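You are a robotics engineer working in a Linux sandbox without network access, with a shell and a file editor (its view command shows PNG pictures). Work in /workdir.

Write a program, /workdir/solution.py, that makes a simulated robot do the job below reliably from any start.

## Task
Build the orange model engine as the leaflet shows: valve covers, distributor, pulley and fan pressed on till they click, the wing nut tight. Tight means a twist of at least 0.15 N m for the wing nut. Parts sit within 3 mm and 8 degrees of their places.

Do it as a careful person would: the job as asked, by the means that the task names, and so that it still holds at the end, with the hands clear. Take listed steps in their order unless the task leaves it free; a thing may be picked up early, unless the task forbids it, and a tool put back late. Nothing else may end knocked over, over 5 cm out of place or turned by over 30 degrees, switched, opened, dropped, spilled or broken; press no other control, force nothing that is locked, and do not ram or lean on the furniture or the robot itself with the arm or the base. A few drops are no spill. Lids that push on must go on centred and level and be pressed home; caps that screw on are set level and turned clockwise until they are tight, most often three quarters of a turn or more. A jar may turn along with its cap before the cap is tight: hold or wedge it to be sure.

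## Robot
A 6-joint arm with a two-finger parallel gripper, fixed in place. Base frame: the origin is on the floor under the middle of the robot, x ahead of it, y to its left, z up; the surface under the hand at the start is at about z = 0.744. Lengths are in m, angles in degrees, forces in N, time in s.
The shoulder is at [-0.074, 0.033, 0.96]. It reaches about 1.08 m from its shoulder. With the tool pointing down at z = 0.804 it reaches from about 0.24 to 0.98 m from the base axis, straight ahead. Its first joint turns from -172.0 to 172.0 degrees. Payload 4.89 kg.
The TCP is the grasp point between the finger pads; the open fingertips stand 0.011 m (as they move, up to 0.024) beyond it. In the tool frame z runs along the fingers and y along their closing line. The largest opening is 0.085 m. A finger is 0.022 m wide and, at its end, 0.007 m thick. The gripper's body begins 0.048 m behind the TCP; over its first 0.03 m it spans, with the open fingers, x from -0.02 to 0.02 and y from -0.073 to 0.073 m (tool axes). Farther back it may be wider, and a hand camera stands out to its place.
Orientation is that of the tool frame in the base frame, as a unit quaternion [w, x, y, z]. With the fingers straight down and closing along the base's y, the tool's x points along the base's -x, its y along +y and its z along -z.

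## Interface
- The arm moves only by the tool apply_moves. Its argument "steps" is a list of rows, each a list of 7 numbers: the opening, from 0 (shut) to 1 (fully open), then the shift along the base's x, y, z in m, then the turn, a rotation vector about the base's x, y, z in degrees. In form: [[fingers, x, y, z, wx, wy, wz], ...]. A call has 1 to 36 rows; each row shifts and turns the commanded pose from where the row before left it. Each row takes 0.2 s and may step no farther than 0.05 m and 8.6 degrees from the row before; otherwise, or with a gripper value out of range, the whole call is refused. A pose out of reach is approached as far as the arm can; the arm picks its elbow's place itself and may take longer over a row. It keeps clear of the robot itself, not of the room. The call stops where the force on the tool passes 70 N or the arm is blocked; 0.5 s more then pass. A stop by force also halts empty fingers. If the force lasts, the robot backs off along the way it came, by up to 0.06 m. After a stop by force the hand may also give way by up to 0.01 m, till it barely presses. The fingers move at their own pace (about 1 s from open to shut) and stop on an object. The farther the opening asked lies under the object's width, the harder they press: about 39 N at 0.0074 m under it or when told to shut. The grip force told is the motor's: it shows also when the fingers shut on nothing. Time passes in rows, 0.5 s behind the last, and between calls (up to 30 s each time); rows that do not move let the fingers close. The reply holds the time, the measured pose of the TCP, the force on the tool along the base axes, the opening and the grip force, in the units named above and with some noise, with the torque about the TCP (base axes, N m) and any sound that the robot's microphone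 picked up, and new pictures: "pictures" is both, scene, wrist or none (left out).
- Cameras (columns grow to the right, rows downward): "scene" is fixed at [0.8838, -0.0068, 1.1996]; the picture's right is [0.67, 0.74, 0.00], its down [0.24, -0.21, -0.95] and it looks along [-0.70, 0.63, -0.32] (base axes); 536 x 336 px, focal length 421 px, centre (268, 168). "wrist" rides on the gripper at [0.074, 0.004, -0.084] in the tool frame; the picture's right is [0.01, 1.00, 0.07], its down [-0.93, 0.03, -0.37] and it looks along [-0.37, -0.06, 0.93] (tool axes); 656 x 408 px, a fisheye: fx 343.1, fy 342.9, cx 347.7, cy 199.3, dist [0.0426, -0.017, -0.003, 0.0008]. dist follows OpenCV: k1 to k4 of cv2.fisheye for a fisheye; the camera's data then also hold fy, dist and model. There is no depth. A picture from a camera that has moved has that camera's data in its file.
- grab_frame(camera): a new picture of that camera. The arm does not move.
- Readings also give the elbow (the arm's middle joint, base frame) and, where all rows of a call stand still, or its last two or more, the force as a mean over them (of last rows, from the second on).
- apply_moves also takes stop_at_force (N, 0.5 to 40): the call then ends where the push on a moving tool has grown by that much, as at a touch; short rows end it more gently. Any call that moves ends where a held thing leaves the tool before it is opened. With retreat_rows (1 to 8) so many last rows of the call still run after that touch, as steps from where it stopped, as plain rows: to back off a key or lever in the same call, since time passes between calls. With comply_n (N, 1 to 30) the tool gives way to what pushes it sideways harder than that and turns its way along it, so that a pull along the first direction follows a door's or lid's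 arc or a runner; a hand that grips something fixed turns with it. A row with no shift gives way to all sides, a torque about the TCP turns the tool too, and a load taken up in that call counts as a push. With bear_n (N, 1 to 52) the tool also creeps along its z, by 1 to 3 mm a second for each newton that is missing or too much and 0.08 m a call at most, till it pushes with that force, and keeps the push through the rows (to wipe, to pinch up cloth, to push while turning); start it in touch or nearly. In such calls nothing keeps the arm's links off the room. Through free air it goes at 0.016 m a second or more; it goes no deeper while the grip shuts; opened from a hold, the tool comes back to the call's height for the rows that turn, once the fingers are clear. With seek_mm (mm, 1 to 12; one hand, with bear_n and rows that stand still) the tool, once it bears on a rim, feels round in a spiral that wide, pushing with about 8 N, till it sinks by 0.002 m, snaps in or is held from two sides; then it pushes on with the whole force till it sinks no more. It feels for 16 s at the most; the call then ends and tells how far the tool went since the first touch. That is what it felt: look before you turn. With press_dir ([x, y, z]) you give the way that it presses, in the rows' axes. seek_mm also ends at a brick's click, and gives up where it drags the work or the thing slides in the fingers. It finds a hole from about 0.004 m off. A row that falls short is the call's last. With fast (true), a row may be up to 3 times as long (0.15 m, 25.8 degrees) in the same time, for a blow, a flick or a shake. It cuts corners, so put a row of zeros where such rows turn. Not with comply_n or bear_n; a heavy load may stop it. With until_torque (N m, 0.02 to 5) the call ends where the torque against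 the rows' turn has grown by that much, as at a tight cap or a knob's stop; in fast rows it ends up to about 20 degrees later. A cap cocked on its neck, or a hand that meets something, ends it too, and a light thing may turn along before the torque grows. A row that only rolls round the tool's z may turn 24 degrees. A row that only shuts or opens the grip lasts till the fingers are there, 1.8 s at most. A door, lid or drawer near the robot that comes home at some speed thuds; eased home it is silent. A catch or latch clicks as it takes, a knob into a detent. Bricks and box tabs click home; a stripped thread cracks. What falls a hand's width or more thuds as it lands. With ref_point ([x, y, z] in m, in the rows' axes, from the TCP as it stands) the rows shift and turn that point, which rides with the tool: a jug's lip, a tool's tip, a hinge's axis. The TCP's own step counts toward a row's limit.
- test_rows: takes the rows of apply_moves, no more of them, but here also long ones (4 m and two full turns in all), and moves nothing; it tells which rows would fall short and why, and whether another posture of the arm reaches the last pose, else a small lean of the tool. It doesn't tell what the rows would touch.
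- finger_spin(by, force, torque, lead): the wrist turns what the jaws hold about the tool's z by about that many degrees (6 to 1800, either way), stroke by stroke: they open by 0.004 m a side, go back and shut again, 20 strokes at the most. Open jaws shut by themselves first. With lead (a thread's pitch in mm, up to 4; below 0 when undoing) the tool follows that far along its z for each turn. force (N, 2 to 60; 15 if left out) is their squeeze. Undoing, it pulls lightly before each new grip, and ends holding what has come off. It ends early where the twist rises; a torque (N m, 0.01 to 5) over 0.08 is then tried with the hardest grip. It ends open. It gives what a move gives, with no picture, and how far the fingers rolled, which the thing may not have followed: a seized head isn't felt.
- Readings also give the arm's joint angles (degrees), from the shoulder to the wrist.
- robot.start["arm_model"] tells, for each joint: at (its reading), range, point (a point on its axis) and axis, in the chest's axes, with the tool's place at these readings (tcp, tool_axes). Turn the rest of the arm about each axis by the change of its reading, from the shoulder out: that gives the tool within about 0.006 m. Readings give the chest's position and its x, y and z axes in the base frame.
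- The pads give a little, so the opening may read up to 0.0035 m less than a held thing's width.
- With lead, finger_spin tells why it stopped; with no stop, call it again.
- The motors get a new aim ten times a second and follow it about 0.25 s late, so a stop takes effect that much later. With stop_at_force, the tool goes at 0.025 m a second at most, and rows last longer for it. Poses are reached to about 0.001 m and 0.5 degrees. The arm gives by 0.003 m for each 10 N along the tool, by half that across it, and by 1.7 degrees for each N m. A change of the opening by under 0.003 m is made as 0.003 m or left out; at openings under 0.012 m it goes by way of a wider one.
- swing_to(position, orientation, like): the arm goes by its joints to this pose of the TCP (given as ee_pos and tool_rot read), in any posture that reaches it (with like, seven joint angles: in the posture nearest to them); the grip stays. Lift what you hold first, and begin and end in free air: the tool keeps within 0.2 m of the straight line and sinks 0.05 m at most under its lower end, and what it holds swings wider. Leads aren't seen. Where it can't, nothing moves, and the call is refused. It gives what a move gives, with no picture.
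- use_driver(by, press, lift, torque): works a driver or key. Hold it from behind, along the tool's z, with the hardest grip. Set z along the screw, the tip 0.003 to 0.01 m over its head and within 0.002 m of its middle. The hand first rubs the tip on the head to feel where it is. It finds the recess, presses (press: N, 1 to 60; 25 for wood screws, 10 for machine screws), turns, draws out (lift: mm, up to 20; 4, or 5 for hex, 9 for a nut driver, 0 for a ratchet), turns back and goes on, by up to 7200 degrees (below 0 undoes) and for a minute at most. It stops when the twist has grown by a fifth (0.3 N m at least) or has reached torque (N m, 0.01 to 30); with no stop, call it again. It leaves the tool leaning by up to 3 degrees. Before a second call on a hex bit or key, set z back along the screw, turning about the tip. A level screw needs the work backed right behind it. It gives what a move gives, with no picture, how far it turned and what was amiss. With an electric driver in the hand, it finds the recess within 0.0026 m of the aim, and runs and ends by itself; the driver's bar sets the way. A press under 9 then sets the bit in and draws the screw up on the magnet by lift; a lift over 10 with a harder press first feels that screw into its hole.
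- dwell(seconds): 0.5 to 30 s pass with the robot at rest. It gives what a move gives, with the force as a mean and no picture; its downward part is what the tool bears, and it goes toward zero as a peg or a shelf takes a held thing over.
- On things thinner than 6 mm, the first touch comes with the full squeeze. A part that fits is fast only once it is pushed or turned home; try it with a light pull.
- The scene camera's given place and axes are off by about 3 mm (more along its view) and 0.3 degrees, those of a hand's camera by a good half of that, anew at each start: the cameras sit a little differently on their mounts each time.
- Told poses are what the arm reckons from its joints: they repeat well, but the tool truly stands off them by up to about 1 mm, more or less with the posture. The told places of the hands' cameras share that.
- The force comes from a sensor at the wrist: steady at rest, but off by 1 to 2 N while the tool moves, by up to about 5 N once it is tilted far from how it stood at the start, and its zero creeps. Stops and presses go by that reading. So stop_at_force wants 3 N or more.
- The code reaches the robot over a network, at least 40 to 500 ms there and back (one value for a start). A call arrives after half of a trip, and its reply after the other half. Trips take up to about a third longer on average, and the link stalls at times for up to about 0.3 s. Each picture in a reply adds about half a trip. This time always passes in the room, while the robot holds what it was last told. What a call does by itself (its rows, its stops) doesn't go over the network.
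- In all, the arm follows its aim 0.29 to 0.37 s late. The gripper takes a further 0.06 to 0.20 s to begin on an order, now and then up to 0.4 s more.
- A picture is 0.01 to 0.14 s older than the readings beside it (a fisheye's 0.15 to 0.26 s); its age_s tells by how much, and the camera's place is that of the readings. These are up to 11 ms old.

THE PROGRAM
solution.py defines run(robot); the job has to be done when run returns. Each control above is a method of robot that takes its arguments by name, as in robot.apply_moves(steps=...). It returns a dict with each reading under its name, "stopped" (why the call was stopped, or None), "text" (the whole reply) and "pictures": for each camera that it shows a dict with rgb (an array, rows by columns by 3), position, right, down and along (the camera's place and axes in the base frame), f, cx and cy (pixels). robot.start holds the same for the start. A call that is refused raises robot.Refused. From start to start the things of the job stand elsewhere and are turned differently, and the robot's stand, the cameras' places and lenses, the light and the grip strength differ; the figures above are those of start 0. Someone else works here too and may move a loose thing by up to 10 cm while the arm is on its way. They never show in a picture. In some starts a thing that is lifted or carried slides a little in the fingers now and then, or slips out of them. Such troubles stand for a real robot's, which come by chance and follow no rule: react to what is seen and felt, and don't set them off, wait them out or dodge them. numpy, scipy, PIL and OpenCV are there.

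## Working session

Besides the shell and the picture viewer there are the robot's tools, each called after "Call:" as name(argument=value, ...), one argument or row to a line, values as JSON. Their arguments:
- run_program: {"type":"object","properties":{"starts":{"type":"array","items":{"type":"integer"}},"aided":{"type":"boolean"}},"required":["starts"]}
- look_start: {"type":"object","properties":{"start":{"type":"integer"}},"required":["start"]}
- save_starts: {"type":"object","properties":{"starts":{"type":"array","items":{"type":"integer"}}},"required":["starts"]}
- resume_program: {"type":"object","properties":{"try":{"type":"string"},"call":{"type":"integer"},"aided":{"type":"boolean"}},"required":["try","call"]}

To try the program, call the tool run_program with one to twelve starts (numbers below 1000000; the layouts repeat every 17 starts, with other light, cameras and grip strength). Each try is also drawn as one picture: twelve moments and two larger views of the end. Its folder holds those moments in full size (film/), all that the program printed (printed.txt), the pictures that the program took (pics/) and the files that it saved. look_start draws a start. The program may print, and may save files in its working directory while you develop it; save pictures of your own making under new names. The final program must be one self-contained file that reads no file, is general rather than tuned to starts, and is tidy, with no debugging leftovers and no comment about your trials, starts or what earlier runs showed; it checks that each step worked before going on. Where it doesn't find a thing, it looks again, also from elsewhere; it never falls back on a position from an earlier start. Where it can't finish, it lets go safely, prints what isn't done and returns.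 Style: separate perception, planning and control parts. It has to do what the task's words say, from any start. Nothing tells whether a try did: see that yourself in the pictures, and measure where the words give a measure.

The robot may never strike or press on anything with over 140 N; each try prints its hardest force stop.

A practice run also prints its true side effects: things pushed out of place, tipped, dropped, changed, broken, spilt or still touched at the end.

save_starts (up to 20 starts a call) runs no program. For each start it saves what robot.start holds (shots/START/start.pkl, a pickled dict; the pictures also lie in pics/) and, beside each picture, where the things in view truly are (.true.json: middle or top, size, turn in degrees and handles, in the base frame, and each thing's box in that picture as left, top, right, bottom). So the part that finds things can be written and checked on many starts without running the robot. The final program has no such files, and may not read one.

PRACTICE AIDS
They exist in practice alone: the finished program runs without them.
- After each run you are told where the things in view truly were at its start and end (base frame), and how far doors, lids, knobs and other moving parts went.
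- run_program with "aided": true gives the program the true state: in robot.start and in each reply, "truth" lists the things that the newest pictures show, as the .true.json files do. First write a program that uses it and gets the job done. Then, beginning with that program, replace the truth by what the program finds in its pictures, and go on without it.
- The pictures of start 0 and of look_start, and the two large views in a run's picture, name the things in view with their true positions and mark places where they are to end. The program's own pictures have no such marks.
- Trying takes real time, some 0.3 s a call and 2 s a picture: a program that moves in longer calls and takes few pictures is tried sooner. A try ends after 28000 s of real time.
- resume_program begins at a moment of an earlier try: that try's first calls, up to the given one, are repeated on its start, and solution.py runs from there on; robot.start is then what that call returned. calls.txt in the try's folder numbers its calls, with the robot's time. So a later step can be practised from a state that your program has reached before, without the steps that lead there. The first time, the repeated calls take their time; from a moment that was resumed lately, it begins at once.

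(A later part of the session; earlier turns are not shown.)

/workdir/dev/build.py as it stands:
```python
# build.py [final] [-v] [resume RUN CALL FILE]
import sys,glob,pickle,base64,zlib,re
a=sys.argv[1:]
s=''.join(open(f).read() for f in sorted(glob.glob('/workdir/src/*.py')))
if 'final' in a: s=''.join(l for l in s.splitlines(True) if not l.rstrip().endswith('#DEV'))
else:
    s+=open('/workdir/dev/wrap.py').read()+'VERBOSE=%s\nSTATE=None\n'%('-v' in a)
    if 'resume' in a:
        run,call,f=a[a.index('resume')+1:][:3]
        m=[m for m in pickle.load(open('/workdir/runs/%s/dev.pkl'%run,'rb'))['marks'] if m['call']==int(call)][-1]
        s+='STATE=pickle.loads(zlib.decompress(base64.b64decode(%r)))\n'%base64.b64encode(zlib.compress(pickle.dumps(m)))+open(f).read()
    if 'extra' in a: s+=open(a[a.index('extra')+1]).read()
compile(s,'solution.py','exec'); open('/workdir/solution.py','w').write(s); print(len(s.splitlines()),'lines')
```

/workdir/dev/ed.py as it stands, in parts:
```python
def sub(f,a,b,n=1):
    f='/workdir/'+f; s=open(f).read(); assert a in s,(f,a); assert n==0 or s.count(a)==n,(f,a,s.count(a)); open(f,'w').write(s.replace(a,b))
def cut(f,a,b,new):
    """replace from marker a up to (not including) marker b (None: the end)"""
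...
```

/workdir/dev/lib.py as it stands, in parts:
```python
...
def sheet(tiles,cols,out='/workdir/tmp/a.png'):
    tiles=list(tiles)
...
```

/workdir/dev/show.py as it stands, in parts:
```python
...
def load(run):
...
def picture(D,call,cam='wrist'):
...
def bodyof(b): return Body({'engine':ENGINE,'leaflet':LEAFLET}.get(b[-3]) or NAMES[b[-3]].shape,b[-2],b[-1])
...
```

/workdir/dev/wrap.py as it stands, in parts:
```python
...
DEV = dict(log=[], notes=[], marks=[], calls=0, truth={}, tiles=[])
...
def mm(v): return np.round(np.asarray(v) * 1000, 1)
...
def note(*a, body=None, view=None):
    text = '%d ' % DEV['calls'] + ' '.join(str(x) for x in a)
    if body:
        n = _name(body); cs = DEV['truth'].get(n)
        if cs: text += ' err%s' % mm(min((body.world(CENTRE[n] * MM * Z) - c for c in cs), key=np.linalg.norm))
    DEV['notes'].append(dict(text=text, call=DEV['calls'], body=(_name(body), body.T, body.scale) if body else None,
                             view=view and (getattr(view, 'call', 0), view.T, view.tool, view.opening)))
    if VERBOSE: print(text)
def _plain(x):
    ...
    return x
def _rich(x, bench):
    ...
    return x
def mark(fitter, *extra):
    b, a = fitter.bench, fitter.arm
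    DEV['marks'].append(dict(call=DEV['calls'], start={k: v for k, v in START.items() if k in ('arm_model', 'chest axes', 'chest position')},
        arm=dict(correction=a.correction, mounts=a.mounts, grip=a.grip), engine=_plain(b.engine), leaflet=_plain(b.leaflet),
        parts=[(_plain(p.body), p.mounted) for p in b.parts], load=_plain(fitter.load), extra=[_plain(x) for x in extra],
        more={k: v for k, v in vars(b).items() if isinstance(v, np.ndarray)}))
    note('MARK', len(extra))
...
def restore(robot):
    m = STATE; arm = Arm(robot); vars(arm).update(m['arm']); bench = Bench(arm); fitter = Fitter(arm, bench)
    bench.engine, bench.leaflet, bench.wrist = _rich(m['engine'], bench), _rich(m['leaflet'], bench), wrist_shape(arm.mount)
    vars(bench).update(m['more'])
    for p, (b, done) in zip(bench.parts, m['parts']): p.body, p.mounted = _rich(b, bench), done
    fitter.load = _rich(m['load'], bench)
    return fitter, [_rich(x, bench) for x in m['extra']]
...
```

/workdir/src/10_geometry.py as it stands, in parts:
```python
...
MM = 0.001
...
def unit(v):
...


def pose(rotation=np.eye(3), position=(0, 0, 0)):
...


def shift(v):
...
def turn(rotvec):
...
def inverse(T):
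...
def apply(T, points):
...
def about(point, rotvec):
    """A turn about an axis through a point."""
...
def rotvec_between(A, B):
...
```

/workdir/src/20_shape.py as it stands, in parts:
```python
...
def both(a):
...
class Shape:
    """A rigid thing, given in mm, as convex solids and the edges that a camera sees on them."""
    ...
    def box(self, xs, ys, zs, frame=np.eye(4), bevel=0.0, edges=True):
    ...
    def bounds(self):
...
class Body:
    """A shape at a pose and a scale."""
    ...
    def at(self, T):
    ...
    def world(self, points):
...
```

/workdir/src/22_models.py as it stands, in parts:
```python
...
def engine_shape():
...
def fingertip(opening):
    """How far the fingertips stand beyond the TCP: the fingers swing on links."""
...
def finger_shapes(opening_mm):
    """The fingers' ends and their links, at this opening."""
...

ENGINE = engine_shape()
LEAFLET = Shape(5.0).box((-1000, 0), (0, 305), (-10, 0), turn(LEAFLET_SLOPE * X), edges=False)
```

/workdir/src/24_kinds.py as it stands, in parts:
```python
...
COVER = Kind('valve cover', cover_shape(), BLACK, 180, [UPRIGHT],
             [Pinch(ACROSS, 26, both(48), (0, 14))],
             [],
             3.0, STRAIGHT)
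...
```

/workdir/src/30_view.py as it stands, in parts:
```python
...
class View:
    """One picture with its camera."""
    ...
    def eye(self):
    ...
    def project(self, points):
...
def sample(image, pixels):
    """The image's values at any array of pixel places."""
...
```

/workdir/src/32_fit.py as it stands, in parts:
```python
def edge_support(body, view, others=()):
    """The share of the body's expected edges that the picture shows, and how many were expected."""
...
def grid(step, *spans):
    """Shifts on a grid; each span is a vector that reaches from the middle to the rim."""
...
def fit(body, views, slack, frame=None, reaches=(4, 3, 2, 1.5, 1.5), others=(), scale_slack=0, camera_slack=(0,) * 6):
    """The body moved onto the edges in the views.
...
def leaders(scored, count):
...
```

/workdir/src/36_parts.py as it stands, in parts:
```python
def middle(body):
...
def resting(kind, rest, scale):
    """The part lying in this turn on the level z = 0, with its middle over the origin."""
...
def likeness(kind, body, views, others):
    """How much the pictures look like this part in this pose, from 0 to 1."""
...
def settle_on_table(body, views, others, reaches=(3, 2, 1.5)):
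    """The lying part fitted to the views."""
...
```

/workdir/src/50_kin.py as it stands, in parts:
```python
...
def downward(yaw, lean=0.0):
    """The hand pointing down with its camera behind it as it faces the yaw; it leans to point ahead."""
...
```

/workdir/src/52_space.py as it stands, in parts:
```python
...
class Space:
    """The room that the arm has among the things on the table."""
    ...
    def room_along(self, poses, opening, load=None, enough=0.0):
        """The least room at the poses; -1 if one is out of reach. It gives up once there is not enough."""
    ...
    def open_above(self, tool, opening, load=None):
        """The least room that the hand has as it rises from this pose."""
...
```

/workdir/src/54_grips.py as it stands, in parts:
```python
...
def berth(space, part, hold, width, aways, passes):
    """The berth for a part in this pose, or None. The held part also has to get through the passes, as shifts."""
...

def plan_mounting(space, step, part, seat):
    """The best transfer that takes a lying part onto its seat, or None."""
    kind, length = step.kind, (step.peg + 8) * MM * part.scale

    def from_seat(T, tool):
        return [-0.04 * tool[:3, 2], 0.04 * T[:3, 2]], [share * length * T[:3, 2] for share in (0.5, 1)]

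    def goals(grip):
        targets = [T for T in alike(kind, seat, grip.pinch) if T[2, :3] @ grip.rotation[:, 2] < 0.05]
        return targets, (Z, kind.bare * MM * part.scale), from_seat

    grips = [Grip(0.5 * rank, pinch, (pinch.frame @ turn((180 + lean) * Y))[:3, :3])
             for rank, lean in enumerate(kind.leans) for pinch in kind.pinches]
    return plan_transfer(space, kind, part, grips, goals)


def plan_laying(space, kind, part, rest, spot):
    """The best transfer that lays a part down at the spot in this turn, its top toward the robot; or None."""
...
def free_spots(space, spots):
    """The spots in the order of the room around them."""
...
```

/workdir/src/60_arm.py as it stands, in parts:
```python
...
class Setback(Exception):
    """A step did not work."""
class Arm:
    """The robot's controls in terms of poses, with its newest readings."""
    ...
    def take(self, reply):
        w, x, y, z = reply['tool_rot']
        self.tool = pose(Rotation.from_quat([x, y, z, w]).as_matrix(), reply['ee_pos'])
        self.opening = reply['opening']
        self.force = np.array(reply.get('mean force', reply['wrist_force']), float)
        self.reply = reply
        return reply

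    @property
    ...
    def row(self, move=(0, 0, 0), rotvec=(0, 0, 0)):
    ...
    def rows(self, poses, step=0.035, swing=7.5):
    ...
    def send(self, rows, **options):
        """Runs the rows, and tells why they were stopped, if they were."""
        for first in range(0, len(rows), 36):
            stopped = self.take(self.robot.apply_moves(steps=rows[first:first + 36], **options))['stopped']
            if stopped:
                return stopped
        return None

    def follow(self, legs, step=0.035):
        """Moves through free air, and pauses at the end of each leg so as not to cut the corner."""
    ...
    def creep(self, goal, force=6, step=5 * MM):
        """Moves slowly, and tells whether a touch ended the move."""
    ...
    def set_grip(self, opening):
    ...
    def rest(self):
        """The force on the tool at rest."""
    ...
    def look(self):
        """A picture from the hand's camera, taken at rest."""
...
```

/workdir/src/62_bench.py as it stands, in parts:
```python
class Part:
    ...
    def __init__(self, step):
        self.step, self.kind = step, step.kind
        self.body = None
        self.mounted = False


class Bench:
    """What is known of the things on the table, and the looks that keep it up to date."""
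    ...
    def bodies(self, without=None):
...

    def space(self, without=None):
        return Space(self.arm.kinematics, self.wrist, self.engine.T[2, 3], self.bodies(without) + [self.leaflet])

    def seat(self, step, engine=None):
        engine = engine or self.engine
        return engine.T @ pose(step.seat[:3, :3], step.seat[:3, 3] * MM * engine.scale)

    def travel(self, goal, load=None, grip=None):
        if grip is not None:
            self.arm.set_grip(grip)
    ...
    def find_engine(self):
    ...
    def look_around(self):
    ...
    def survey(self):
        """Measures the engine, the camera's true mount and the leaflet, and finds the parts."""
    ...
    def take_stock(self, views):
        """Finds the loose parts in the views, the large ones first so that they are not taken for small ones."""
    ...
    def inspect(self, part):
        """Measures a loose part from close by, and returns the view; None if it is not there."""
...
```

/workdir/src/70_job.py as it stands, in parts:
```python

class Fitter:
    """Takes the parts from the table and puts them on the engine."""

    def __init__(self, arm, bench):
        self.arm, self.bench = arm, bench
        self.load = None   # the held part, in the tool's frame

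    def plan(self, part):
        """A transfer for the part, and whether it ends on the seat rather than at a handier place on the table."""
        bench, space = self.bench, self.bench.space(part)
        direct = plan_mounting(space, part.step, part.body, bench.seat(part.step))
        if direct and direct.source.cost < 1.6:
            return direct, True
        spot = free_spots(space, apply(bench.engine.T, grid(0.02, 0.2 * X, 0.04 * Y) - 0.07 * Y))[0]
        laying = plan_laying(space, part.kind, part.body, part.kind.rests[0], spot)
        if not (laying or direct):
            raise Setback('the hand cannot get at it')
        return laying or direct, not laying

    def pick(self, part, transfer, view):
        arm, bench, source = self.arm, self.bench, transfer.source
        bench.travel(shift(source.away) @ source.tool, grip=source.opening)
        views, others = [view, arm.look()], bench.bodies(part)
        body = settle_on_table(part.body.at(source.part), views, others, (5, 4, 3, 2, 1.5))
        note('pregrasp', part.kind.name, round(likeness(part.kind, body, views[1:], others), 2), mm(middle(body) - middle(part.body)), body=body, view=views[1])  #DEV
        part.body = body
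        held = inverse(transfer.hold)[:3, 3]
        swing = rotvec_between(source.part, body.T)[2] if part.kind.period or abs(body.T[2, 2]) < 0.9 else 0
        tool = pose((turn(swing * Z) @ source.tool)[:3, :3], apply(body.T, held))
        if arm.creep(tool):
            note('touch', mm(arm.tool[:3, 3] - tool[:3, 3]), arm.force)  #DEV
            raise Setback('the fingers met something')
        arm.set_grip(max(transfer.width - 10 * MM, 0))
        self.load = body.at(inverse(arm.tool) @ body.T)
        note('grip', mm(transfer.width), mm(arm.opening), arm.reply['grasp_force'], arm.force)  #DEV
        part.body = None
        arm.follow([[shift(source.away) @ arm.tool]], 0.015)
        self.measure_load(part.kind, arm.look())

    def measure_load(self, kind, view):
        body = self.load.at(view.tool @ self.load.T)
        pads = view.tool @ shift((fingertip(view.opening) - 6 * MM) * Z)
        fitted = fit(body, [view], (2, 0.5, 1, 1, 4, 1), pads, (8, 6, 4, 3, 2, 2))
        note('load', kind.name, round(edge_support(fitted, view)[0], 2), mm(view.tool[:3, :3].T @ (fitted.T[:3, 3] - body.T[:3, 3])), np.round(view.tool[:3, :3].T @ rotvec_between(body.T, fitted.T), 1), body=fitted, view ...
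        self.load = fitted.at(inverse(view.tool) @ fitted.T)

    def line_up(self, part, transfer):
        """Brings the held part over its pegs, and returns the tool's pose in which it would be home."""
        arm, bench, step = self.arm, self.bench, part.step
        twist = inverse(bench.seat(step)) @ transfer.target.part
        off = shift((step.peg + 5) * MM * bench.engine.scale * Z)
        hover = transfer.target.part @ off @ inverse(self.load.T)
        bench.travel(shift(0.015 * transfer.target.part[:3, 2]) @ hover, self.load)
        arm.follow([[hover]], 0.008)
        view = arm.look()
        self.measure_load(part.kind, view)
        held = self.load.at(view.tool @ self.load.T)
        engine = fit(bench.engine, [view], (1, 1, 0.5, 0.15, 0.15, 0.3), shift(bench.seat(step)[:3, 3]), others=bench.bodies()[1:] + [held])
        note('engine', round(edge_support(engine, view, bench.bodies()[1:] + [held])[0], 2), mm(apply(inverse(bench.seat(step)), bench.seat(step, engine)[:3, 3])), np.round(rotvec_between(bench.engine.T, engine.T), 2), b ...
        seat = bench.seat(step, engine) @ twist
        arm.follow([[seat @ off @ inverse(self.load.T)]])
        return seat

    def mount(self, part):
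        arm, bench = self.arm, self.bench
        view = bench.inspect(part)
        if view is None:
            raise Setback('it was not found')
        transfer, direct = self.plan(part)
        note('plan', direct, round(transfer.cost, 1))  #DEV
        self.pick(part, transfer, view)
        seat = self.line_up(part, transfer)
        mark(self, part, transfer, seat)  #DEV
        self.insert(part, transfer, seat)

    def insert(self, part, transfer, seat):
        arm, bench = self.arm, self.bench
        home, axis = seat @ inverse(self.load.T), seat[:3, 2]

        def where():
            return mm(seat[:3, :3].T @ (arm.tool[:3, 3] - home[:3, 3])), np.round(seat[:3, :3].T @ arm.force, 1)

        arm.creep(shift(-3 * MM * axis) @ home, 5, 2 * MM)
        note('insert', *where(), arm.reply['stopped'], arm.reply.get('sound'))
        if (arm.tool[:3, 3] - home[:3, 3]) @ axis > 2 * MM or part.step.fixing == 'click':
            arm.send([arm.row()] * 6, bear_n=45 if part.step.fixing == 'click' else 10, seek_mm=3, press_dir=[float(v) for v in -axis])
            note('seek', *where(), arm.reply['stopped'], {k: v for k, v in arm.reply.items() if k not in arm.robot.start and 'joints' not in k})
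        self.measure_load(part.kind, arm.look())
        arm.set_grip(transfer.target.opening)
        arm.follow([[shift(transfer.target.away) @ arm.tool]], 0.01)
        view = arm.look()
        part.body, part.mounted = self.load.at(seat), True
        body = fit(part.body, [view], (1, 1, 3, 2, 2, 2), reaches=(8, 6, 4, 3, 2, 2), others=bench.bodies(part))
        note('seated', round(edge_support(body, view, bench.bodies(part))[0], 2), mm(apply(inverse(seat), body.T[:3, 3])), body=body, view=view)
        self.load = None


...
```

```bash
cd /workdir && cat > tmp/t20.py <<'E'
exec(open('dev/show.py').read())
D=load('010_start12'); m=D['marks'][0]; L=bodyof(m['leaflet']); E=bodyof(m['engine'])
T=[]
for c in (2,10):
    e=D['by'][c]; v=View(picture(D,c)); v.T=v.T@m['arm']['correction']
    x,y=np.meshgrid(np.arange(-.44,0,.0005),np.arange(.3,0,-.0005))
    T.append(sample(v.rgb,v.project(apply(L.T@turn(62*X),np.stack([x,y,0*x],-1))))[...,::-1].astype(np.uint8))
sheet(T,2)
E
python tmp/t20.py; ls runs/00[2-6]*/pics | head -80 | tr '\n' ' '
```

```text
runs/002_start3/pics: 000_scene.json 000_scene.png 000_wrist.json 000_wrist.png  runs/003_start0/pics: 000_scene.json 000_scene.png 000_wrist.json 000_wrist.png 005_wrist.json 005_wrist.png 008_wrist.json 008_wrist.png 013_wrist.json 013_wrist.png 017_wrist.json 017_wrist.png 020_wrist.json 020_wrist.png 025_wrist.json 025_wrist.png 030_wrist.json 030_wrist.png 035_wrist.json 035_wrist.png  runs/004_start12/pics: 000_scene.json 000_scene.png 000_wrist.json 000_wrist.png 002_wrist.json 002_wrist.png 004_wrist.json 004_wrist.png 005_wrist.json 005_wrist.png 008_wrist.json 008_wrist.png 009_wrist.json 009_wrist.png 011_wrist.json 011_wrist.png 014_wrist.json 014_wrist.png 015_wrist.json 015_wrist.png 017_wrist.json 017_wrist.png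  runs/005_start12/pics: 000_scene.json 000_scene.png 000_wrist.json 000_wrist.png 003_wrist.json 003_wrist.png 005_wrist.json 005_wrist.png 006_wrist.json 006_wrist.png 008_wrist.json 008_wrist.png 012_wrist.json 012_wrist.png 013_wrist.json 013_wrist.png 015_wrist.json 015_wrist.png 016_wrist.json 016_wrist.png 020_wrist.json 020_wrist.png 022_wrist.json 022_wrist.png 023_wrist.json 023_wrist.png 024_wrist.json 
```

View /workdir/tmp/a.png

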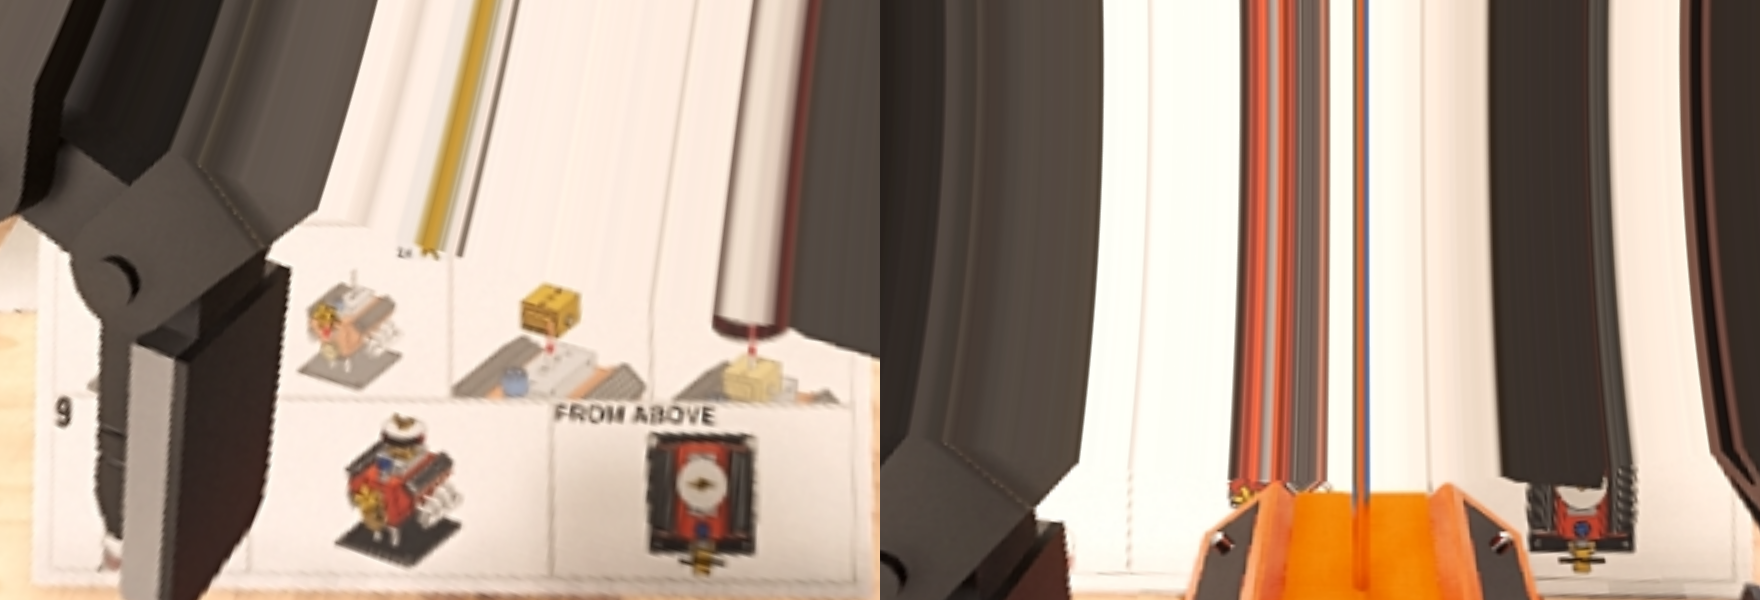

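```bash
cd /workdir && cat > tmp/e.py <<'E'
exec(open('dev/ed.py').read())
sub('src/60_arm.py',"""        self.reply = reply
        return reply
""","""        self.torque = np.array(reply['wrist_torque'], float)
        self.gripping = reply['grasp_force'] > 8 and self.opening > 2 * MM
        self.clicks += any(sound in str(reply.get('heard')) for sound in ('snap', 'click'))
        self.reply = reply
        return reply
""")
sub('src/60_arm.py',"""            if stopped:
                return stopped
""","""            if stopped and 'left the tool' in stopped:
                raise Setback('it slipped out of the fingers')
            if stopped:
                return stopped
""")
sub('src/22_models.py',"ENGINE = engine_shape()\n","ENGINE = engine_shape()\nNEIGHBOURS = Shape(10.0).box((-500, 0), (-100, 130), (0, 100), edges=False)\n")
sub('src/54_grips.py',"""def plan_mounting(space, step, part, seat):
    \"\"\"The best transfer that takes a lying part onto its seat, or None.\"\"\"
    kind, length = step.kind, (step.peg + 8) * MM * part.scale

    def from_seat(T, tool):
        return [-0.04 * tool[:3, 2], 0.04 * T[:3, 2]], [share * length * T[:3, 2] for share in (0.5, 1)]
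""","""def plan_mounting(space, step, part, seat):
    \"\"\"The best transfer that takes a lying part onto its seat, or None.\"\"\"
    kind, length = step.kind, (step.peg + 8) * MM * part.scale

    def from_seat(T, tool):
        return [-0.04 * tool[:3, 2], 0.04 * T[:3, 2]], [share * length * T[:3, 2] for share in (0.5, 1)]
""")
open('src/54_grips.py','a').write('''

def plan_pressing(space, part):
    """The pose in which the shut fingertips touch the middle of the part's top, or None."""
    axis, top = part.T[:3, 2], part.world(part.shape.bounds[1][2] * Z)
    upright = turn(unit(np.cross(axis, Z)))[:3, :3]
    choices = []
    for lean, roll in itertools.product((0, 15, 30, 45), range(0, 360, 90)):
        rotation = np.linalg.matrix_power(upright, lean) @ (part.T @ downward(roll))[:3, :3]
        corners = finger_shapes(0)[0].corners() @ rotation.T
        tool = pose(rotation, top - corners[corners @ axis < (corners @ axis).min() + 0.3 * MM].mean(0))
        room = space.room_along([shift(back * axis) @ tool for back in (0, 0.02)], 0.0)
        if room > 0 and space.open_above(shift(0.02 * axis) @ tool, 0.0) > 0:
            choices.append((min(room / space.AMPLE, 1) - lean / 30 - 3 * abs(rotation[:, 1] @ axis) - abs(tool[2, 1]), tool))
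    return next(iter(leaders(choices, 1)), None)


def feeling_pattern(threaded, keyed):
    """Small moves of a part in its seat's frame that may let it drop onto its pegs, the likeliest first."""
    twists = [turn(sign * a * Z) for a in (1.2, 2.4, 3.6, 5) for sign in both(1)] * keyed
    rings = [[shift(ring * 1.0 * MM * turn(a * Z)[:3, 0]) for a in np.arange(0, 360, 60 / ring)] for ring in (1, 2, 3)]
    if threaded:
        return [np.eye(4)] + twists + rings[0]
    return [np.eye(4)] + rings[0] + twists[:2] + rings[1] + rings[2]
''')
cut('src/62_bench.py','    def space(self','    def seat(self','''    def space(self, without=None):
        """The room for the arm. It keeps out of the neighbouring work, which begins beside the mat."""
        loose = [part.body for part in self.parts if part.body and without in (None, part)]
        left = min([-0.3] + [apply(inverse(self.engine.T), middle(body))[0] - 0.045 for body in loose])
        neighbours = Body(NEIGHBOURS, self.engine.T @ shift(left * X))
        return Space(self.arm.kinematics, self.wrist, self.engine.T[2, 3],
                     self.bodies(without) + [self.leaflet, neighbours])

''')
open('src/62_bench.py','a').write('''
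    def locate(self, part):
        """Finds a loose part wherever it is now, and returns a close view of it."""
        for again in range(3):
            if again or part.body is None:
                self.take_stock(self.look_around())
            for _ in range(3):
                if part.body is None:
                    break
                place = middle(part.body)
                view = self.inspect(part)
                if view and np.linalg.norm(middle(part.body) - place) < 0.025:
                    return view
        raise Setback('it was not found')
''')
open('src/70_job.py','w').write('''

class Fitter:
    """Takes the parts from the table and puts them on the engine."""

    def __init__(self, arm, bench):
        self.arm, self.bench = arm, bench
        self.load = None   # the held part, in the tool's frame

    def install(self, part):
        for _ in range(5):
            mark(self, part)  #DEV
            try:
                if not part.mounted:
                    self.move(part)
                if part.mounted and not part.fixed:
                    mark(self, part)  #DEV
                    self.press(part) if part.step.fixing == 'click' else self.tighten(part)
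                if part.fixed:
                    return
            except Setback as setback:
                note('SETBACK', part.kind.name, setback)  #DEV
                print(f'{part.kind.name}: {setback}')
        raise Setback('giving up')

    def plan(self, part):
        """A transfer for the part, and whether it ends on the seat rather than at a handier place on the table."""
        bench, space = self.bench, self.bench.space(part)
        direct = plan_mounting(space, part.step, part.body, bench.seat(part.step))
        if direct and direct.source.cost < 1.6:
            return direct, True
        spot = free_spots(space, apply(bench.engine.T, grid(0.02, 0.18 * X, 0.04 * Y) - 0.07 * Y))[0]
        laying = plan_laying(space, part.kind, part.body, part.kind.rests[0], spot)
        if not (laying or direct):
            raise Setback('the hand cannot get at it')
        return laying or direct, not laying

    def move(self, part):
        view = self.bench.locate(part)
        transfer, direct = self.plan(part)
        note('plan', direct, round(transfer.cost, 1), 'lean', round(np.degrees(np.arctan2(transfer.hold[0, 2], -transfer.hold[2, 2]))))  #DEV
        try:
            self.pick(part, transfer, view)
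            if direct:
                self.mount(part, transfer)
            else:
                self.lay_down(part, transfer.target)
        finally:
            self.let_go(part, transfer.source)

    def let_go(self, part, berth):
        """After a setback: puts back what is still held, or notes where it was lost."""
        arm = self.arm
        if self.load:
            arm.rest()
            if arm.gripping:
                self.lay_down(part, berth)
            else:
                place = middle(self.load.at(arm.tool @ self.load.T))
                lying = resting(part.kind, part.kind.rests[0], self.load.scale)
                part.body, self.load = lying.at(shift((*place[:2], self.bench.engine.T[2, 3])) @ lying.T), None
                arm.follow([[shift(0.03 * Z) @ arm.tool]])

    def pick(self, part, transfer, view):
        arm, bench, source = self.arm, self.bench, transfer.source
        bench.travel(shift(source.away) @ source.tool, grip=source.opening)
        views, others = [view, arm.look()], bench.bodies(part)
        body = settle_on_table(part.body.at(source.part), views, others, (5, 4, 3, 2, 1.5))
        note('pregrasp', part.kind.name, round(likeness(part.kind, body, views[1:], others), 2), mm(middle(body) - middle(part.body)), body=body, view=views[1])  #DEV
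        if likeness(part.kind, body, views[1:], others) < 0.22:
            raise Setback('it has been moved')
        part.body = body
        held = inverse(transfer.hold)[:3, 3]
        swing = rotvec_between(source.part, body.T)[2] if part.kind.period or abs(body.T[2, 2]) < 0.9 else 0
        tool = pose((turn(swing * Z) @ source.tool)[:3, :3], apply(body.T, held))
        blocked = arm.creep(tool) and np.linalg.norm(arm.tool[:3, 3] - tool[:3, 3]) > 2 * MM
        if not blocked:
            arm.set_grip(max(transfer.width - 10 * MM, 0))
        note('grip', blocked, mm(arm.tool[:3, 3] - tool[:3, 3]), mm(transfer.width), mm(arm.opening), arm.reply['grasp_force'], arm.force)  #DEV
        if blocked or not arm.gripping or abs(arm.opening - transfer.width) > 2.5 * MM:
            self.release(source)
            raise Setback('the fingers did not get hold of it')
        self.load, part.body = body.at(inverse(arm.tool) @ body.T), None
        arm.follow([[shift(source.away) @ arm.tool]], 0.015)
        self.measure_load(part.kind, arm.look())

    def release(self, berth):
        self.load = None
        self.arm.set_grip(berth.opening)
        self.arm.follow([[shift(berth.away) @ self.arm.tool]], 0.01)

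    def lay_down(self, part, berth):
        arm, tool = self.arm, berth.part @ inverse(self.load.T)
        if self.bench.space().room_along([tool], berth.opening) < -1 * MM:
            tool = berth.tool
        self.bench.travel(shift(berth.away) @ tool, self.load)
        if not arm.creep(shift(2 * MM * Z) @ tool, 5, 3 * MM):
            arm.creep(shift(-2 * MM * Z) @ tool, 3, 1 * MM)
        part.body = self.load.at(arm.tool @ self.load.T)
        note('laid', mm(arm.tool[:3, 3] - tool[:3, 3]))  #DEV
        self.release(berth)

    def measure_load(self, kind, view):
        if not self.arm.gripping:
            raise Setback('it slipped out of the fingers')
        body = self.load.at(view.tool @ self.load.T)
        pads = view.tool @ shift((fingertip(view.opening) - 6 * MM) * Z)
        fitted = fit(body, [view], (2, 0.5, 1, 1, 4, 1), pads, (8, 6, 4, 3, 2, 2))
        note('load', kind.name, round(edge_support(fitted, view)[0], 2), mm(view.tool[:3, :3].T @ (fitted.T[:3, 3] - body.T[:3, 3])), np.round(view.tool[:3, :3].T @ rotvec_between(body.T, fitted.T), 1), body=fitted, view=view)  #DEV
        self.load = fitted.at(inverse(view.tool) @ fitted.T)

    def mount(self, part, transfer):
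        seat = self.line_up(part, transfer)
        mark(self, part, transfer, seat)  #DEV
        self.put_on(part, transfer, seat)

    def put_on(self, part, transfer, seat):
        arm, bench, clicks = self.arm, self.bench, self.arm.clicks
        self.slide_on(part, seat)
        if part.step.fixing == 'click' and arm.clicks == clicks:
            arm.creep(shift(-12 * MM * seat[:3, 2]) @ arm.tool, 25, 1 * MM)
            note('push', self.gap(seat), arm.force, arm.reply.get('heard'), bool(arm.reply['stopped']))  #DEV
        if part.step.fixing == 'screw':
            self.screw(part, seat)
        self.measure_load(part.kind, arm.look())  #DEV
        part.body, part.mounted = self.load.at(seat), True
        part.fixed = part.step.fixing != 'click' or arm.clicks > clicks
        self.release(transfer.target)
        self.check_seat(part)

    def line_up(self, part, transfer):
        """Brings the held part over its pegs, and returns the pose in which it would be home."""
        arm, bench, step = self.arm, self.bench, part.step
        twist = inverse(bench.seat(step)) @ transfer.target.part
        off = shift((step.peg + 5) * MM * bench.engine.scale * Z)
        bench.travel(transfer.target.part @ off @ shift(0.01 * Z) @ inverse(self.load.T), self.load)
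        view = arm.look()
        self.measure_load(part.kind, view)
        held = self.load.at(view.tool @ self.load.T)
        engine = fit(bench.engine, [view], (1, 1, 0.5, 0.15, 0.15, 0.3), shift(bench.seat(step)[:3, 3]), others=bench.bodies()[1:] + [held])
        note('engine', round(edge_support(engine, view, bench.bodies()[1:] + [held])[0], 2), mm(apply(inverse(bench.seat(step)), bench.seat(step, engine)[:3, 3])), np.round(rotvec_between(bench.engine.T, engine.T), 2), body=engine, view=view)  #DEV
        seat = bench.seat(step, engine) @ twist
        arm.creep(seat @ off @ inverse(self.load.T))
        return seat

    def gap(self, seat):
        """How far the held part still is from home."""
        return (inverse(seat) @ self.arm.tool @ self.load.T)[2, 3]

    def slide_on(self, part, seat):
        """Slides the held part onto its pegs, and feels for them where it bears on their tips."""
        arm, peg = self.arm, part.step.peg * MM * self.load.scale
        for move in [np.eye(4)] + feeling_pattern(False, part.kind is COVER):
            self.peck(seat @ move)
            if self.gap(seat) < peg - 2.5 * MM:
                break
        for move in feeling_pattern(True, bool(part.kind.period)):
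            if self.gap(seat) < 2.8 * MM or part.step.fixing == 'screw':
                return
            self.peck(seat @ move)
        arm.follow([[shift((peg + 0.01 - self.gap(seat)) * seat[:3, 2]) @ arm.tool]], 5 * MM)
        raise Setback('it does not slide on')

    def peck(self, seat):
        arm, gap = self.arm, self.gap(seat)
        up = shift(1.5 * MM * seat[:3, 2]) @ arm.tool
        arm.send(arm.rows([up, seat @ shift((gap + 1.5 * MM) * Z) @ inverse(self.load.T)]))
        arm.creep(seat @ shift(-5 * MM * Z) @ inverse(self.load.T), 6, 2 * MM)
        note('peck', mm((inverse(seat) @ arm.tool @ self.load.T)[:3, 3]), seat[:3, :3].T @ arm.force, bool(arm.reply['stopped']), arm.reply.get('heard'))  #DEV

    def check_seat(self, part):
        view, others = self.arm.look(), self.bench.bodies(part)
        body = fit(part.body, [view], (1, 1, 3, 2, 2, 2), reaches=(8, 6, 4, 3, 2, 2), others=others)
        note('seated', part.kind.name, part.fixed, round(edge_support(body, view, others)[0], 2), mm(apply(inverse(part.body.T), body.T[:3, 3])), np.round(rotvec_between(part.body.T, body.T), 1), body=body, view=view)  #DEV

    def press(self, part):
        """Presses a part that sits on its pegs with the shut fingertips, till it clicks."""
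        arm, axis, clicks = self.arm, part.body.T[:3, 2], self.arm.clicks
        tool = plan_pressing(self.bench.space(part), part.body)
        if tool is None:
            raise Setback('the fingers cannot get at it')
        self.bench.travel(shift(0.02 * axis) @ tool, grip=0.0)
        idle = arm.rest()
        arm.creep(shift(-3 * MM * axis) @ tool, 5, 3 * MM)
        for _ in range(16):
            if arm.clicks > clicks or (arm.force - idle) @ axis > 52 or (tool - arm.tool)[:3, 3] @ axis > 6 * MM:
                break
            arm.send([arm.row(-2 * MM * axis)] + [arm.row()] * 3)
            note('press', mm(part.body.T[:3, :3].T @ (arm.tool - tool)[:3, 3]), part.body.T[:3, :3].T @ (arm.force - idle), arm.reply.get('heard'))  #DEV
        part.fixed = arm.clicks > clicks
        arm.send([arm.row(8 * MM * axis)] * 6)
        self.check_seat(part)

    def screw(self, part, seat):
        arm = self.arm
        for _ in range(3):
            goal = about(seat[:3, 3], 60 * -Z) @ shift(-0.3 * MM * Z) @ arm.tool
            arm.send(arm.rows([goal]), until_torque=0.15)
            note('screw', mm(self.gap(seat)), arm.force, arm.torque, arm.reply['stopped'], arm.reply.get('heard'))  #DEV


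def run(robot):
    arm = Arm(robot)
    bench = Bench(arm)
    fitter = Fitter(arm, bench)
    try:
        bench.find_engine()
        bench.survey()
        for part in bench.parts:
            fitter.install(part)
    except (Setback, robot.Refused) as setback:
        print(f'Stopped: {setback}.')
    undone = [part.kind.name for part in bench.parts if not part.fixed]
    print('Not done: ' + ', '.join(undone) if undone else 'The engine is built.')
''')
sub('src/62_bench.py',"        self.mounted = False\n","        self.mounted = self.fixed = False\n")
sub('dev/wrap.py',"(_plain(p.body), p.mounted) for","(_plain(p.body), {k: v for k, v in vars(p).items() if k not in ('body', 'step', 'kind')}) for")
sub('dev/wrap.py',"p.body, p.mounted = _rich(b, bench), done","p.body = _rich(b, bench); vars(p).update(done)")
sub('dev/wrap.py',"for x in a)\n","for x in a).replace('np.float64', '')\n")
E
python tmp/e.py && python dev/build.py
```

```text
1771 lines
```

Call:
run_program(
  starts=[3,8,9,14,15,6],
  aided=true,
)

```text
start 3: the program ran to its end; ended at 672 s after 317 calls; force stops 0; side effects: none; picture: runs/014_start3/film.png
truly, at the start (base frame, m): intake manifold middle [0.397, 0.47, 0.747], turned 145.0 degrees; carburetor middle [0.509, 0.437, 0.747], turned 60.0 degrees; round air cleaner middle [0.527, 0.585, 0.745], turned -15.0 degrees; distributor middle [0.302, 0.425, 0.746], turned 38.0 degrees; finned valve cover middle [0.018, 0.54, 0.744], turned 72.0 degrees; finned valve cover middle [0.418, 0.583, 0.744], turned -81.0 degrees; crank pulley middle [0.423, 0.387, 0.744], turned -93.0 degrees; cooling fan middle [0.189, 0.447, 0.749], turned 1.0 degrees; wing nut middle [0.161, 0.605, 0.744], turned -47.0 degrees
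truly, at the end (base frame, m): intake manifold middle [0.288, 0.578, 0.845], turned 169.0 degrees; carburetor middle [0.289, 0.578, 0.861], turned 169.0 degrees; round air cleaner middle [0.289, 0.579, 0.879], turned 5.0 degrees; distributor middle [0.28, 0.531, 0.852], turned -139.0 degrees; finned valve cover middle [0.329, 0.563, 0.837], turned 169.0 degrees; finned valve cover middle [0.245, 0.579, 0.837], turned -11.0 degrees; crank pulley middle [0.276, 0.511, 0.79], turned -11.0 degrees; cooling fan middle [0.273, 0.497, 0.82], turned -11.0 degrees; wing nut middle [0.289, 0.578, 0.899], turned -119.0 degrees; model engine leaflet middle [0.332, 0.801, 0.868], turned -11.0 degrees
truly, parts that move: flat teal box right side turns from 90 (shut) to 0 (open) degrees: 0 at the start, 0 to 0 on the way, 0 at the end; flat teal box right front ear turns from 90 (shut) to 0 (open) degrees: -0 at the start, -0 to -0 on the way, -0 at the end; flat teal box right back ear turns from 90 (shut) to 0 (open) degrees: 0 at the start, 0 to 0 on the way, 0 at the end; flat teal box right lid wing turns from 90 (shut) to 0 (open) degrees: 0 at the start, 0 to 0 on the way, 0 at the end; flat teal box front wall turns from 90 (shut) to 0 (open) degrees: -0 at the start, -0 to -0 on the way, -0 at the end; flat teal box wall top turns from 90 (shut) to 0 (open) degrees: -0 at the start, -0 to -0 on the way, -0 at the end; flat teal box inner wall turns from 90 (shut) to 0 (open) degrees: 0 at the start, 0 to 0 on the way, 0 at the end
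distributor: it does not slide on
The engine is built.
calls 317 real 906s cpu 64s

start 8: the program ran to its end; ended at 434 s after 128 calls; force stops 0; side effects: none; picture: runs/014_start8/film.png
truly, at the start (base frame, m): intake manifold middle [0.038, 0.533, 0.748], turned -89.0 degrees; carburetor middle [0.371, 0.689, 0.748], turned -158.0 degrees; round air cleaner middle [0.31, 0.591, 0.746], turned 122.0 degrees; distributor middle [0.349, 0.55, 0.747], turned 22.0 degrees; finned valve cover middle [-0.008, 0.631, 0.745], turned 99.0 degrees; finned valve cover middle [0.306, 0.691, 0.745], turned 15.0 degrees; crank pulley middle [0.136, 0.481, 0.744], turned 86.0 degrees; cooling fan middle [-0.107, 0.516, 0.749], turned -71.0 degrees; wing nut middle [0.274, 0.547, 0.745], turned 19.0 degrees
truly, at the end (base frame, m): intake manifold middle [0.034, 0.507, 0.754], turned 88.0 degrees; carburetor middle [0.371, 0.689, 0.748], turned -158.0 degrees; round air cleaner middle [0.31, 0.591, 0.746], turned 122.0 degrees; distributor middle [0.349, 0.55, 0.747], turned 22.0 degrees; finned valve cover middle [-0.008, 0.631, 0.745], turned 99.0 degrees; finned valve cover middle [0.289, 0.686, 0.745], turned 15.0 degrees; crank pulley middle [0.136, 0.481, 0.744], turned 86.0 degrees; cooling fan middle [-0.107, 0.516, 0.749], turned -71.0 degrees; wing nut middle [0.274, 0.547, 0.745], turned 19.0 degrees; model engine leaflet middle [0.137, 0.869, 0.869], turned 10.0 degrees
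truly, parts that move: flat teal box right side turns from 90 (shut) to 0 (open) degrees: 0 at the start, 0 to 0 on the way, 0 at the end; flat teal box right front ear turns from 90 (shut) to 0 (open) degrees: -0 at the start, -0 to -0 on the way, -0 at the end; flat teal box right back ear turns from 90 (shut) to 0 (open) degrees: 0 at the start, 0 to 0 on the way, 0 at the end; flat teal box right lid wing turns from 90 (shut) to 0 (open) degrees: 0 at the start, 0 to 0 on the way, 0 at the end; flat teal box front wall turns from 90 (shut) to 0 (open) degrees: -0 at the start, -0 to -0 on the way, -0 at the end; flat teal box wall top turns from 90 (shut) to 0 (open) degrees: -0 at the start, -0 to -0 on the way, -0 at the end
intake manifold: it slipped out of the fingers
intake manifold: the fingers did not get hold of it
intake manifold: the fingers did not get hold of it
intake manifold: the fingers did not get hold of it
intake manifold: the fingers did not get hold of it
Stopped: giving up.
Not done: intake manifold, distributor, valve cover, valve cover, pulley, fan, carburetor, air cleaner, wing nut
calls 128 real 592s cpu 169s

start 9: the program ran to its end; ended at 842 s after 356 calls; force stops 0; side effects: none; picture: runs/014_start9/film.png
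truly, at the start (base frame, m): intake manifold middle [0.462, 0.568, 0.746], turned -67.0 degrees; carburetor middle [0.52, 0.425, 0.747], turned 49.0 degrees; round air cleaner middle [0.427, 0.477, 0.744], turned 101.0 degrees; distributor middle [0.733, 0.277, 0.745], turned 104.0 degrees; finned valve cover middle [0.44, 0.367, 0.744], turned -60.0 degrees; finned valve cover middle [0.818, 0.217, 0.744], turned -94.0 degrees; crank pulley middle [0.499, 0.297, 0.743], turned -159.0 degrees; cooling fan middle [0.503, 0.218, 0.749], turned 3.0 degrees; wing nut middle [0.674, 0.101, 0.743], turned -159.0 degrees
truly, at the end (base frame, m): intake manifold middle [0.63, 0.325, 0.853], turned 130.0 degrees; carburetor middle [0.63, 0.324, 0.87], turned 129.0 degrees; round air cleaner middle [0.63, 0.325, 0.89], turned 140.0 degrees; distributor middle [0.589, 0.291, 0.86], turned -138.0 degrees; finned valve cover middle [0.652, 0.283, 0.844], turned -51.0 degrees; finned valve cover middle [0.594, 0.355, 0.844], turned -51.0 degrees; crank pulley middle [0.572, 0.278, 0.793], turned 129.0 degrees; cooling fan middle [0.56, 0.268, 0.826], turned 129.0 degrees; wing nut middle [0.629, 0.325, 0.911], turned 27.0 degrees; model engine leaflet middle [0.762, 0.505, 0.867], turned -52.0 degrees
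truly, parts that move: flat teal box right side turns from 90 (shut) to 0 (open) degrees: 0 at the start, 0 to 0 on the way, 0 at the end; flat teal box right front ear turns from 90 (shut) to 0 (open) degrees: -0 at the start, -0 to -0 on the way, -0 at the end; flat teal box right back ear turns from 90 (shut) to 0 (open) degrees: 0 at the start, 0 to 0 on the way, 0 at the end; flat teal box right lid wing turns from 90 (shut) to 0 (open) degrees: 0 at the start, 0 to 0 on the way, 0 at the end; flat teal box back wall turns from 90 (shut) to 0 (open) degrees: -0 at the start, -0 to -0 on the way, -0 at the end; flat teal box front wall turns from 90 (shut) to 0 (open) degrees: -0 at the start, -0 to -0 on the way, -0 at the end; flat teal box wall top turns from 90 (shut) to 0 (open) degrees: -0 at the start, -0 to -0 on the way, -0 at the end; flat teal box inner wall turns from 90 (shut) to 0 (open) degrees: 0 at the start, 0 to 0 on the way, 0 at the end
distributor: it does not slide on
The engine is built.
calls 356 real 1132s cpu 79s

start 14: the program ran to its end; ended at 483 s after 208 calls; force stops 0; side effects: none; picture: runs/014_start14/film.png
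truly, at the start (base frame, m): intake manifold middle [0.092, 0.475, 0.754], turned 59.0 degrees; carburetor middle [-0.047, 0.575, 0.755], turned -11.0 degrees; round air cleaner middle [0.426, 0.655, 0.752], turned -83.0 degrees; distributor middle [0.369, 0.49, 0.753], turned -66.0 degrees; finned valve cover middle [0.086, 0.674, 0.752], turned 157.0 degrees; finned valve cover middle [0.354, 0.601, 0.752], turned -177.0 degrees; crank pulley middle [0.07, 0.565, 0.751], turned -54.0 degrees; cooling fan middle [0.447, 0.559, 0.756], turned 57.0 degrees; wing nut middle [0.299, 0.494, 0.751], turned 38.0 degrees
truly, at the end (base frame, m): intake manifold middle [0.196, 0.614, 0.85], turned 4.0 degrees; carburetor middle [-0.047, 0.575, 0.755], turned -11.0 degrees; round air cleaner middle [0.426, 0.655, 0.752], turned -83.0 degrees; distributor middle [0.2, 0.567, 0.856], turned -102.0 degrees; finned valve cover middle [0.239, 0.609, 0.843], turned -176.0 degrees; finned valve cover middle [0.155, 0.604, 0.843], turned -177.0 degrees; crank pulley middle [0.199, 0.499, 0.751], turned 60.0 degrees; cooling fan middle [0.447, 0.559, 0.756], turned 57.0 degrees; wing nut middle [0.299, 0.494, 0.751], turned 38.0 degrees; model engine leaflet middle [0.182, 0.84, 0.876], turned 4.0 degrees
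truly, parts that move: flat teal box right side turns from 90 (shut) to 0 (open) degrees: 0 at the start, 0 to 0 on the way, 0 at the end; flat teal box right front ear turns from 90 (shut) to 0 (open) degrees: -0 at the start, -0 to -0 on the way, -0 at the end; flat teal box right back ear turns from 90 (shut) to 0 (open) degrees: 0 at the start, 0 to 0 on the way, 0 at the end; flat teal box right lid wing turns from 90 (shut) to 0 (open) degrees: 0 at the start, 0 to 0 on the way, 0 at the end
distributor: the arm fell short
valve cover: the arm fell short
Stopped: giving up.
Not done: pulley, fan, carburetor, air cleaner, wing nut
calls 208 real 646s cpu 54s

start 15: the program ran to its end; ended at 875 s after 328 calls; force stops 0; side effects: none; picture: runs/014_start15/film.png
truly, at the start (base frame, m): intake manifold middle [0.403, 0.433, 0.746], turned 69.0 degrees; carburetor middle [0.79, 0.394, 0.746], turned -43.0 degrees; round air cleaner middle [0.831, 0.335, 0.743], turned -146.0 degrees; distributor middle [0.9, 0.287, 0.744], turned 107.0 degrees; finned valve cover middle [0.553, 0.511, 0.743], turned 122.0 degrees; finned valve cover middle [0.509, 0.344, 0.743], turned 58.0 degrees; crank pulley middle [0.517, 0.424, 0.742], turned -43.0 degrees; cooling fan middle [0.654, 0.304, 0.748], turned -100.0 degrees; wing nut middle [0.551, 0.36, 0.742], turned 128.0 degrees
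truly, at the end (base frame, m): intake manifold middle [0.674, 0.42, 0.85], turned 141.0 degrees; carburetor middle [0.674, 0.42, 0.867], turned -39.0 degrees; round air cleaner middle [0.673, 0.419, 0.887], turned 172.0 degrees; distributor middle [0.641, 0.38, 0.857], turned -148.0 degrees; finned valve cover middle [0.633, 0.442, 0.842], turned 141.0 degrees; finned valve cover middle [0.704, 0.385, 0.842], turned 141.0 degrees; crank pulley middle [0.628, 0.363, 0.791], turned -39.0 degrees; cooling fan middle [0.618, 0.351, 0.824], turned -39.0 degrees; wing nut middle [0.673, 0.42, 0.907], turned 28.0 degrees; model engine leaflet middle [0.815, 0.595, 0.866], turned -39.0 degrees; boxed car middle [0.375, 0.6, 0.748], turned 54.0 degrees
truly, parts that move: flat teal box right side turns from 90 (shut) to 0 (open) degrees: 0 at the start, 0 to 0 on the way, 0 at the end; flat teal box right front ear turns from 90 (shut) to 0 (open) degrees: -0 at the start, -0 to -0 on the way, -0 at the end; flat teal box right back ear turns from 90 (shut) to 0 (open) degrees: 0 at the start, 0 to 0 on the way, 0 at the end; flat teal box right lid wing turns from 90 (shut) to 0 (open) degrees: 0 at the start, 0 to 0 on the way, 0 at the end; flat teal box inner wall turns from 90 (shut) to 0 (open) degrees: 0 at the start, 0 to 0 on the way, 0 at the end; flat teal box wall top turns from 90 (shut) to 0 (open) degrees: -0 at the start, -0 to -0 on the way, -0 at the end; flat teal box front wall turns from 90 (shut) to 0 (open) degrees: -0 at the start, -0 to -0 on the way, -0 at the end
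intake manifold: it slipped out of the fingers
distributor: the arm fell short
valve cover: the arm fell short
valve cover: the arm fell short
carburetor: it slipped out of the fingers
air cleaner: it slipped out of the fingers
air cleaner: it slipped out of the fingers
air cleaner: it slipped out of the fingers
The engine is built.
calls 328 real 1088s cpu 112s

start 6: the program ran to its end; ended at 1136 s after 580 calls; force stops 0; side effects: none; picture: runs/014_start6/film.png
truly, at the start (base frame, m): intake manifold middle [0.405, 0.555, 0.758], turned -7.0 degrees; carburetor middle [0.119, 0.575, 0.759], turned -69.0 degrees; round air cleaner middle [0.156, 0.69, 0.756], turned 80.0 degrees; distributor middle [0.55, 0.538, 0.757], turned -99.0 degrees; finned valve cover middle [0.259, 0.703, 0.756], turned -107.0 degrees; finned valve cover middle [0.58, 0.686, 0.756], turned -94.0 degrees; crank pulley middle [0.545, 0.612, 0.755], turned 171.0 degrees; cooling fan middle [0.271, 0.546, 0.761], turned -29.0 degrees; wing nut middle [0.298, 0.608, 0.755], turned 163.0 degrees
truly, at the end (base frame, m): intake manifold middle [0.41, 0.69, 0.868], turned -7.0 degrees; carburetor middle [0.41, 0.69, 0.885], turned 173.0 degrees; round air cleaner middle [0.41, 0.691, 0.905], turned 162.0 degrees; distributor middle [0.403, 0.637, 0.875], turned -74.0 degrees; finned valve cover middle [0.361, 0.688, 0.859], turned -7.0 degrees; finned valve cover middle [0.455, 0.676, 0.859], turned -7.0 degrees; crank pulley middle [0.4, 0.615, 0.806], turned 173.0 degrees; cooling fan middle [0.398, 0.6, 0.84], turned -7.0 degrees; wing nut middle [0.409, 0.69, 0.926], turned 60.0 degrees; model engine leaflet middle [0.435, 0.907, 0.878],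 turned -7.0 degrees
truly, parts that move: flat teal box right side turns from 90 (shut) to 0 (open) degrees: 0 at the start, 0 to 0 on the way, 0 at the end; flat teal box right front ear turns from 90 (shut) to 0 (open) degrees: -0 at the start, -0 to -0 on the way, -0 at the end; flat teal box right back ear turns from 90 (shut) to 0 (open) degrees: 0 at the start, 0 to 0 on the way, 0 at the end; flat teal box right lid wing turns from 90 (shut) to 0 (open) degrees: 0 at the start, 0 to 0 on the way, 0 at the end; flat teal box inner wall turns from 90 (shut) to 0 (open) degrees: 0 at the start, 0 to 0 on the way, 0 at the end; flat teal box wall top turns from 90 (shut) to 0 (open) degrees: -0 at the start, -0 to -0 on the way, -0 at the end; flat teal box front wall turns from 90 (shut) to 0 (open) degrees: -0 at the start, -0 to -0 on the way, -0 at the end
intake manifold: it does not slide on
intake manifold: it does not slide on
distributor: it does not slide on
distributor: the arm fell short
valve cover: the arm fell short
valve cover: the arm fell short
pulley: it has been moved
pulley: it does not slide on
The engine is built.
calls 580 real 1496s cpu 81s
```

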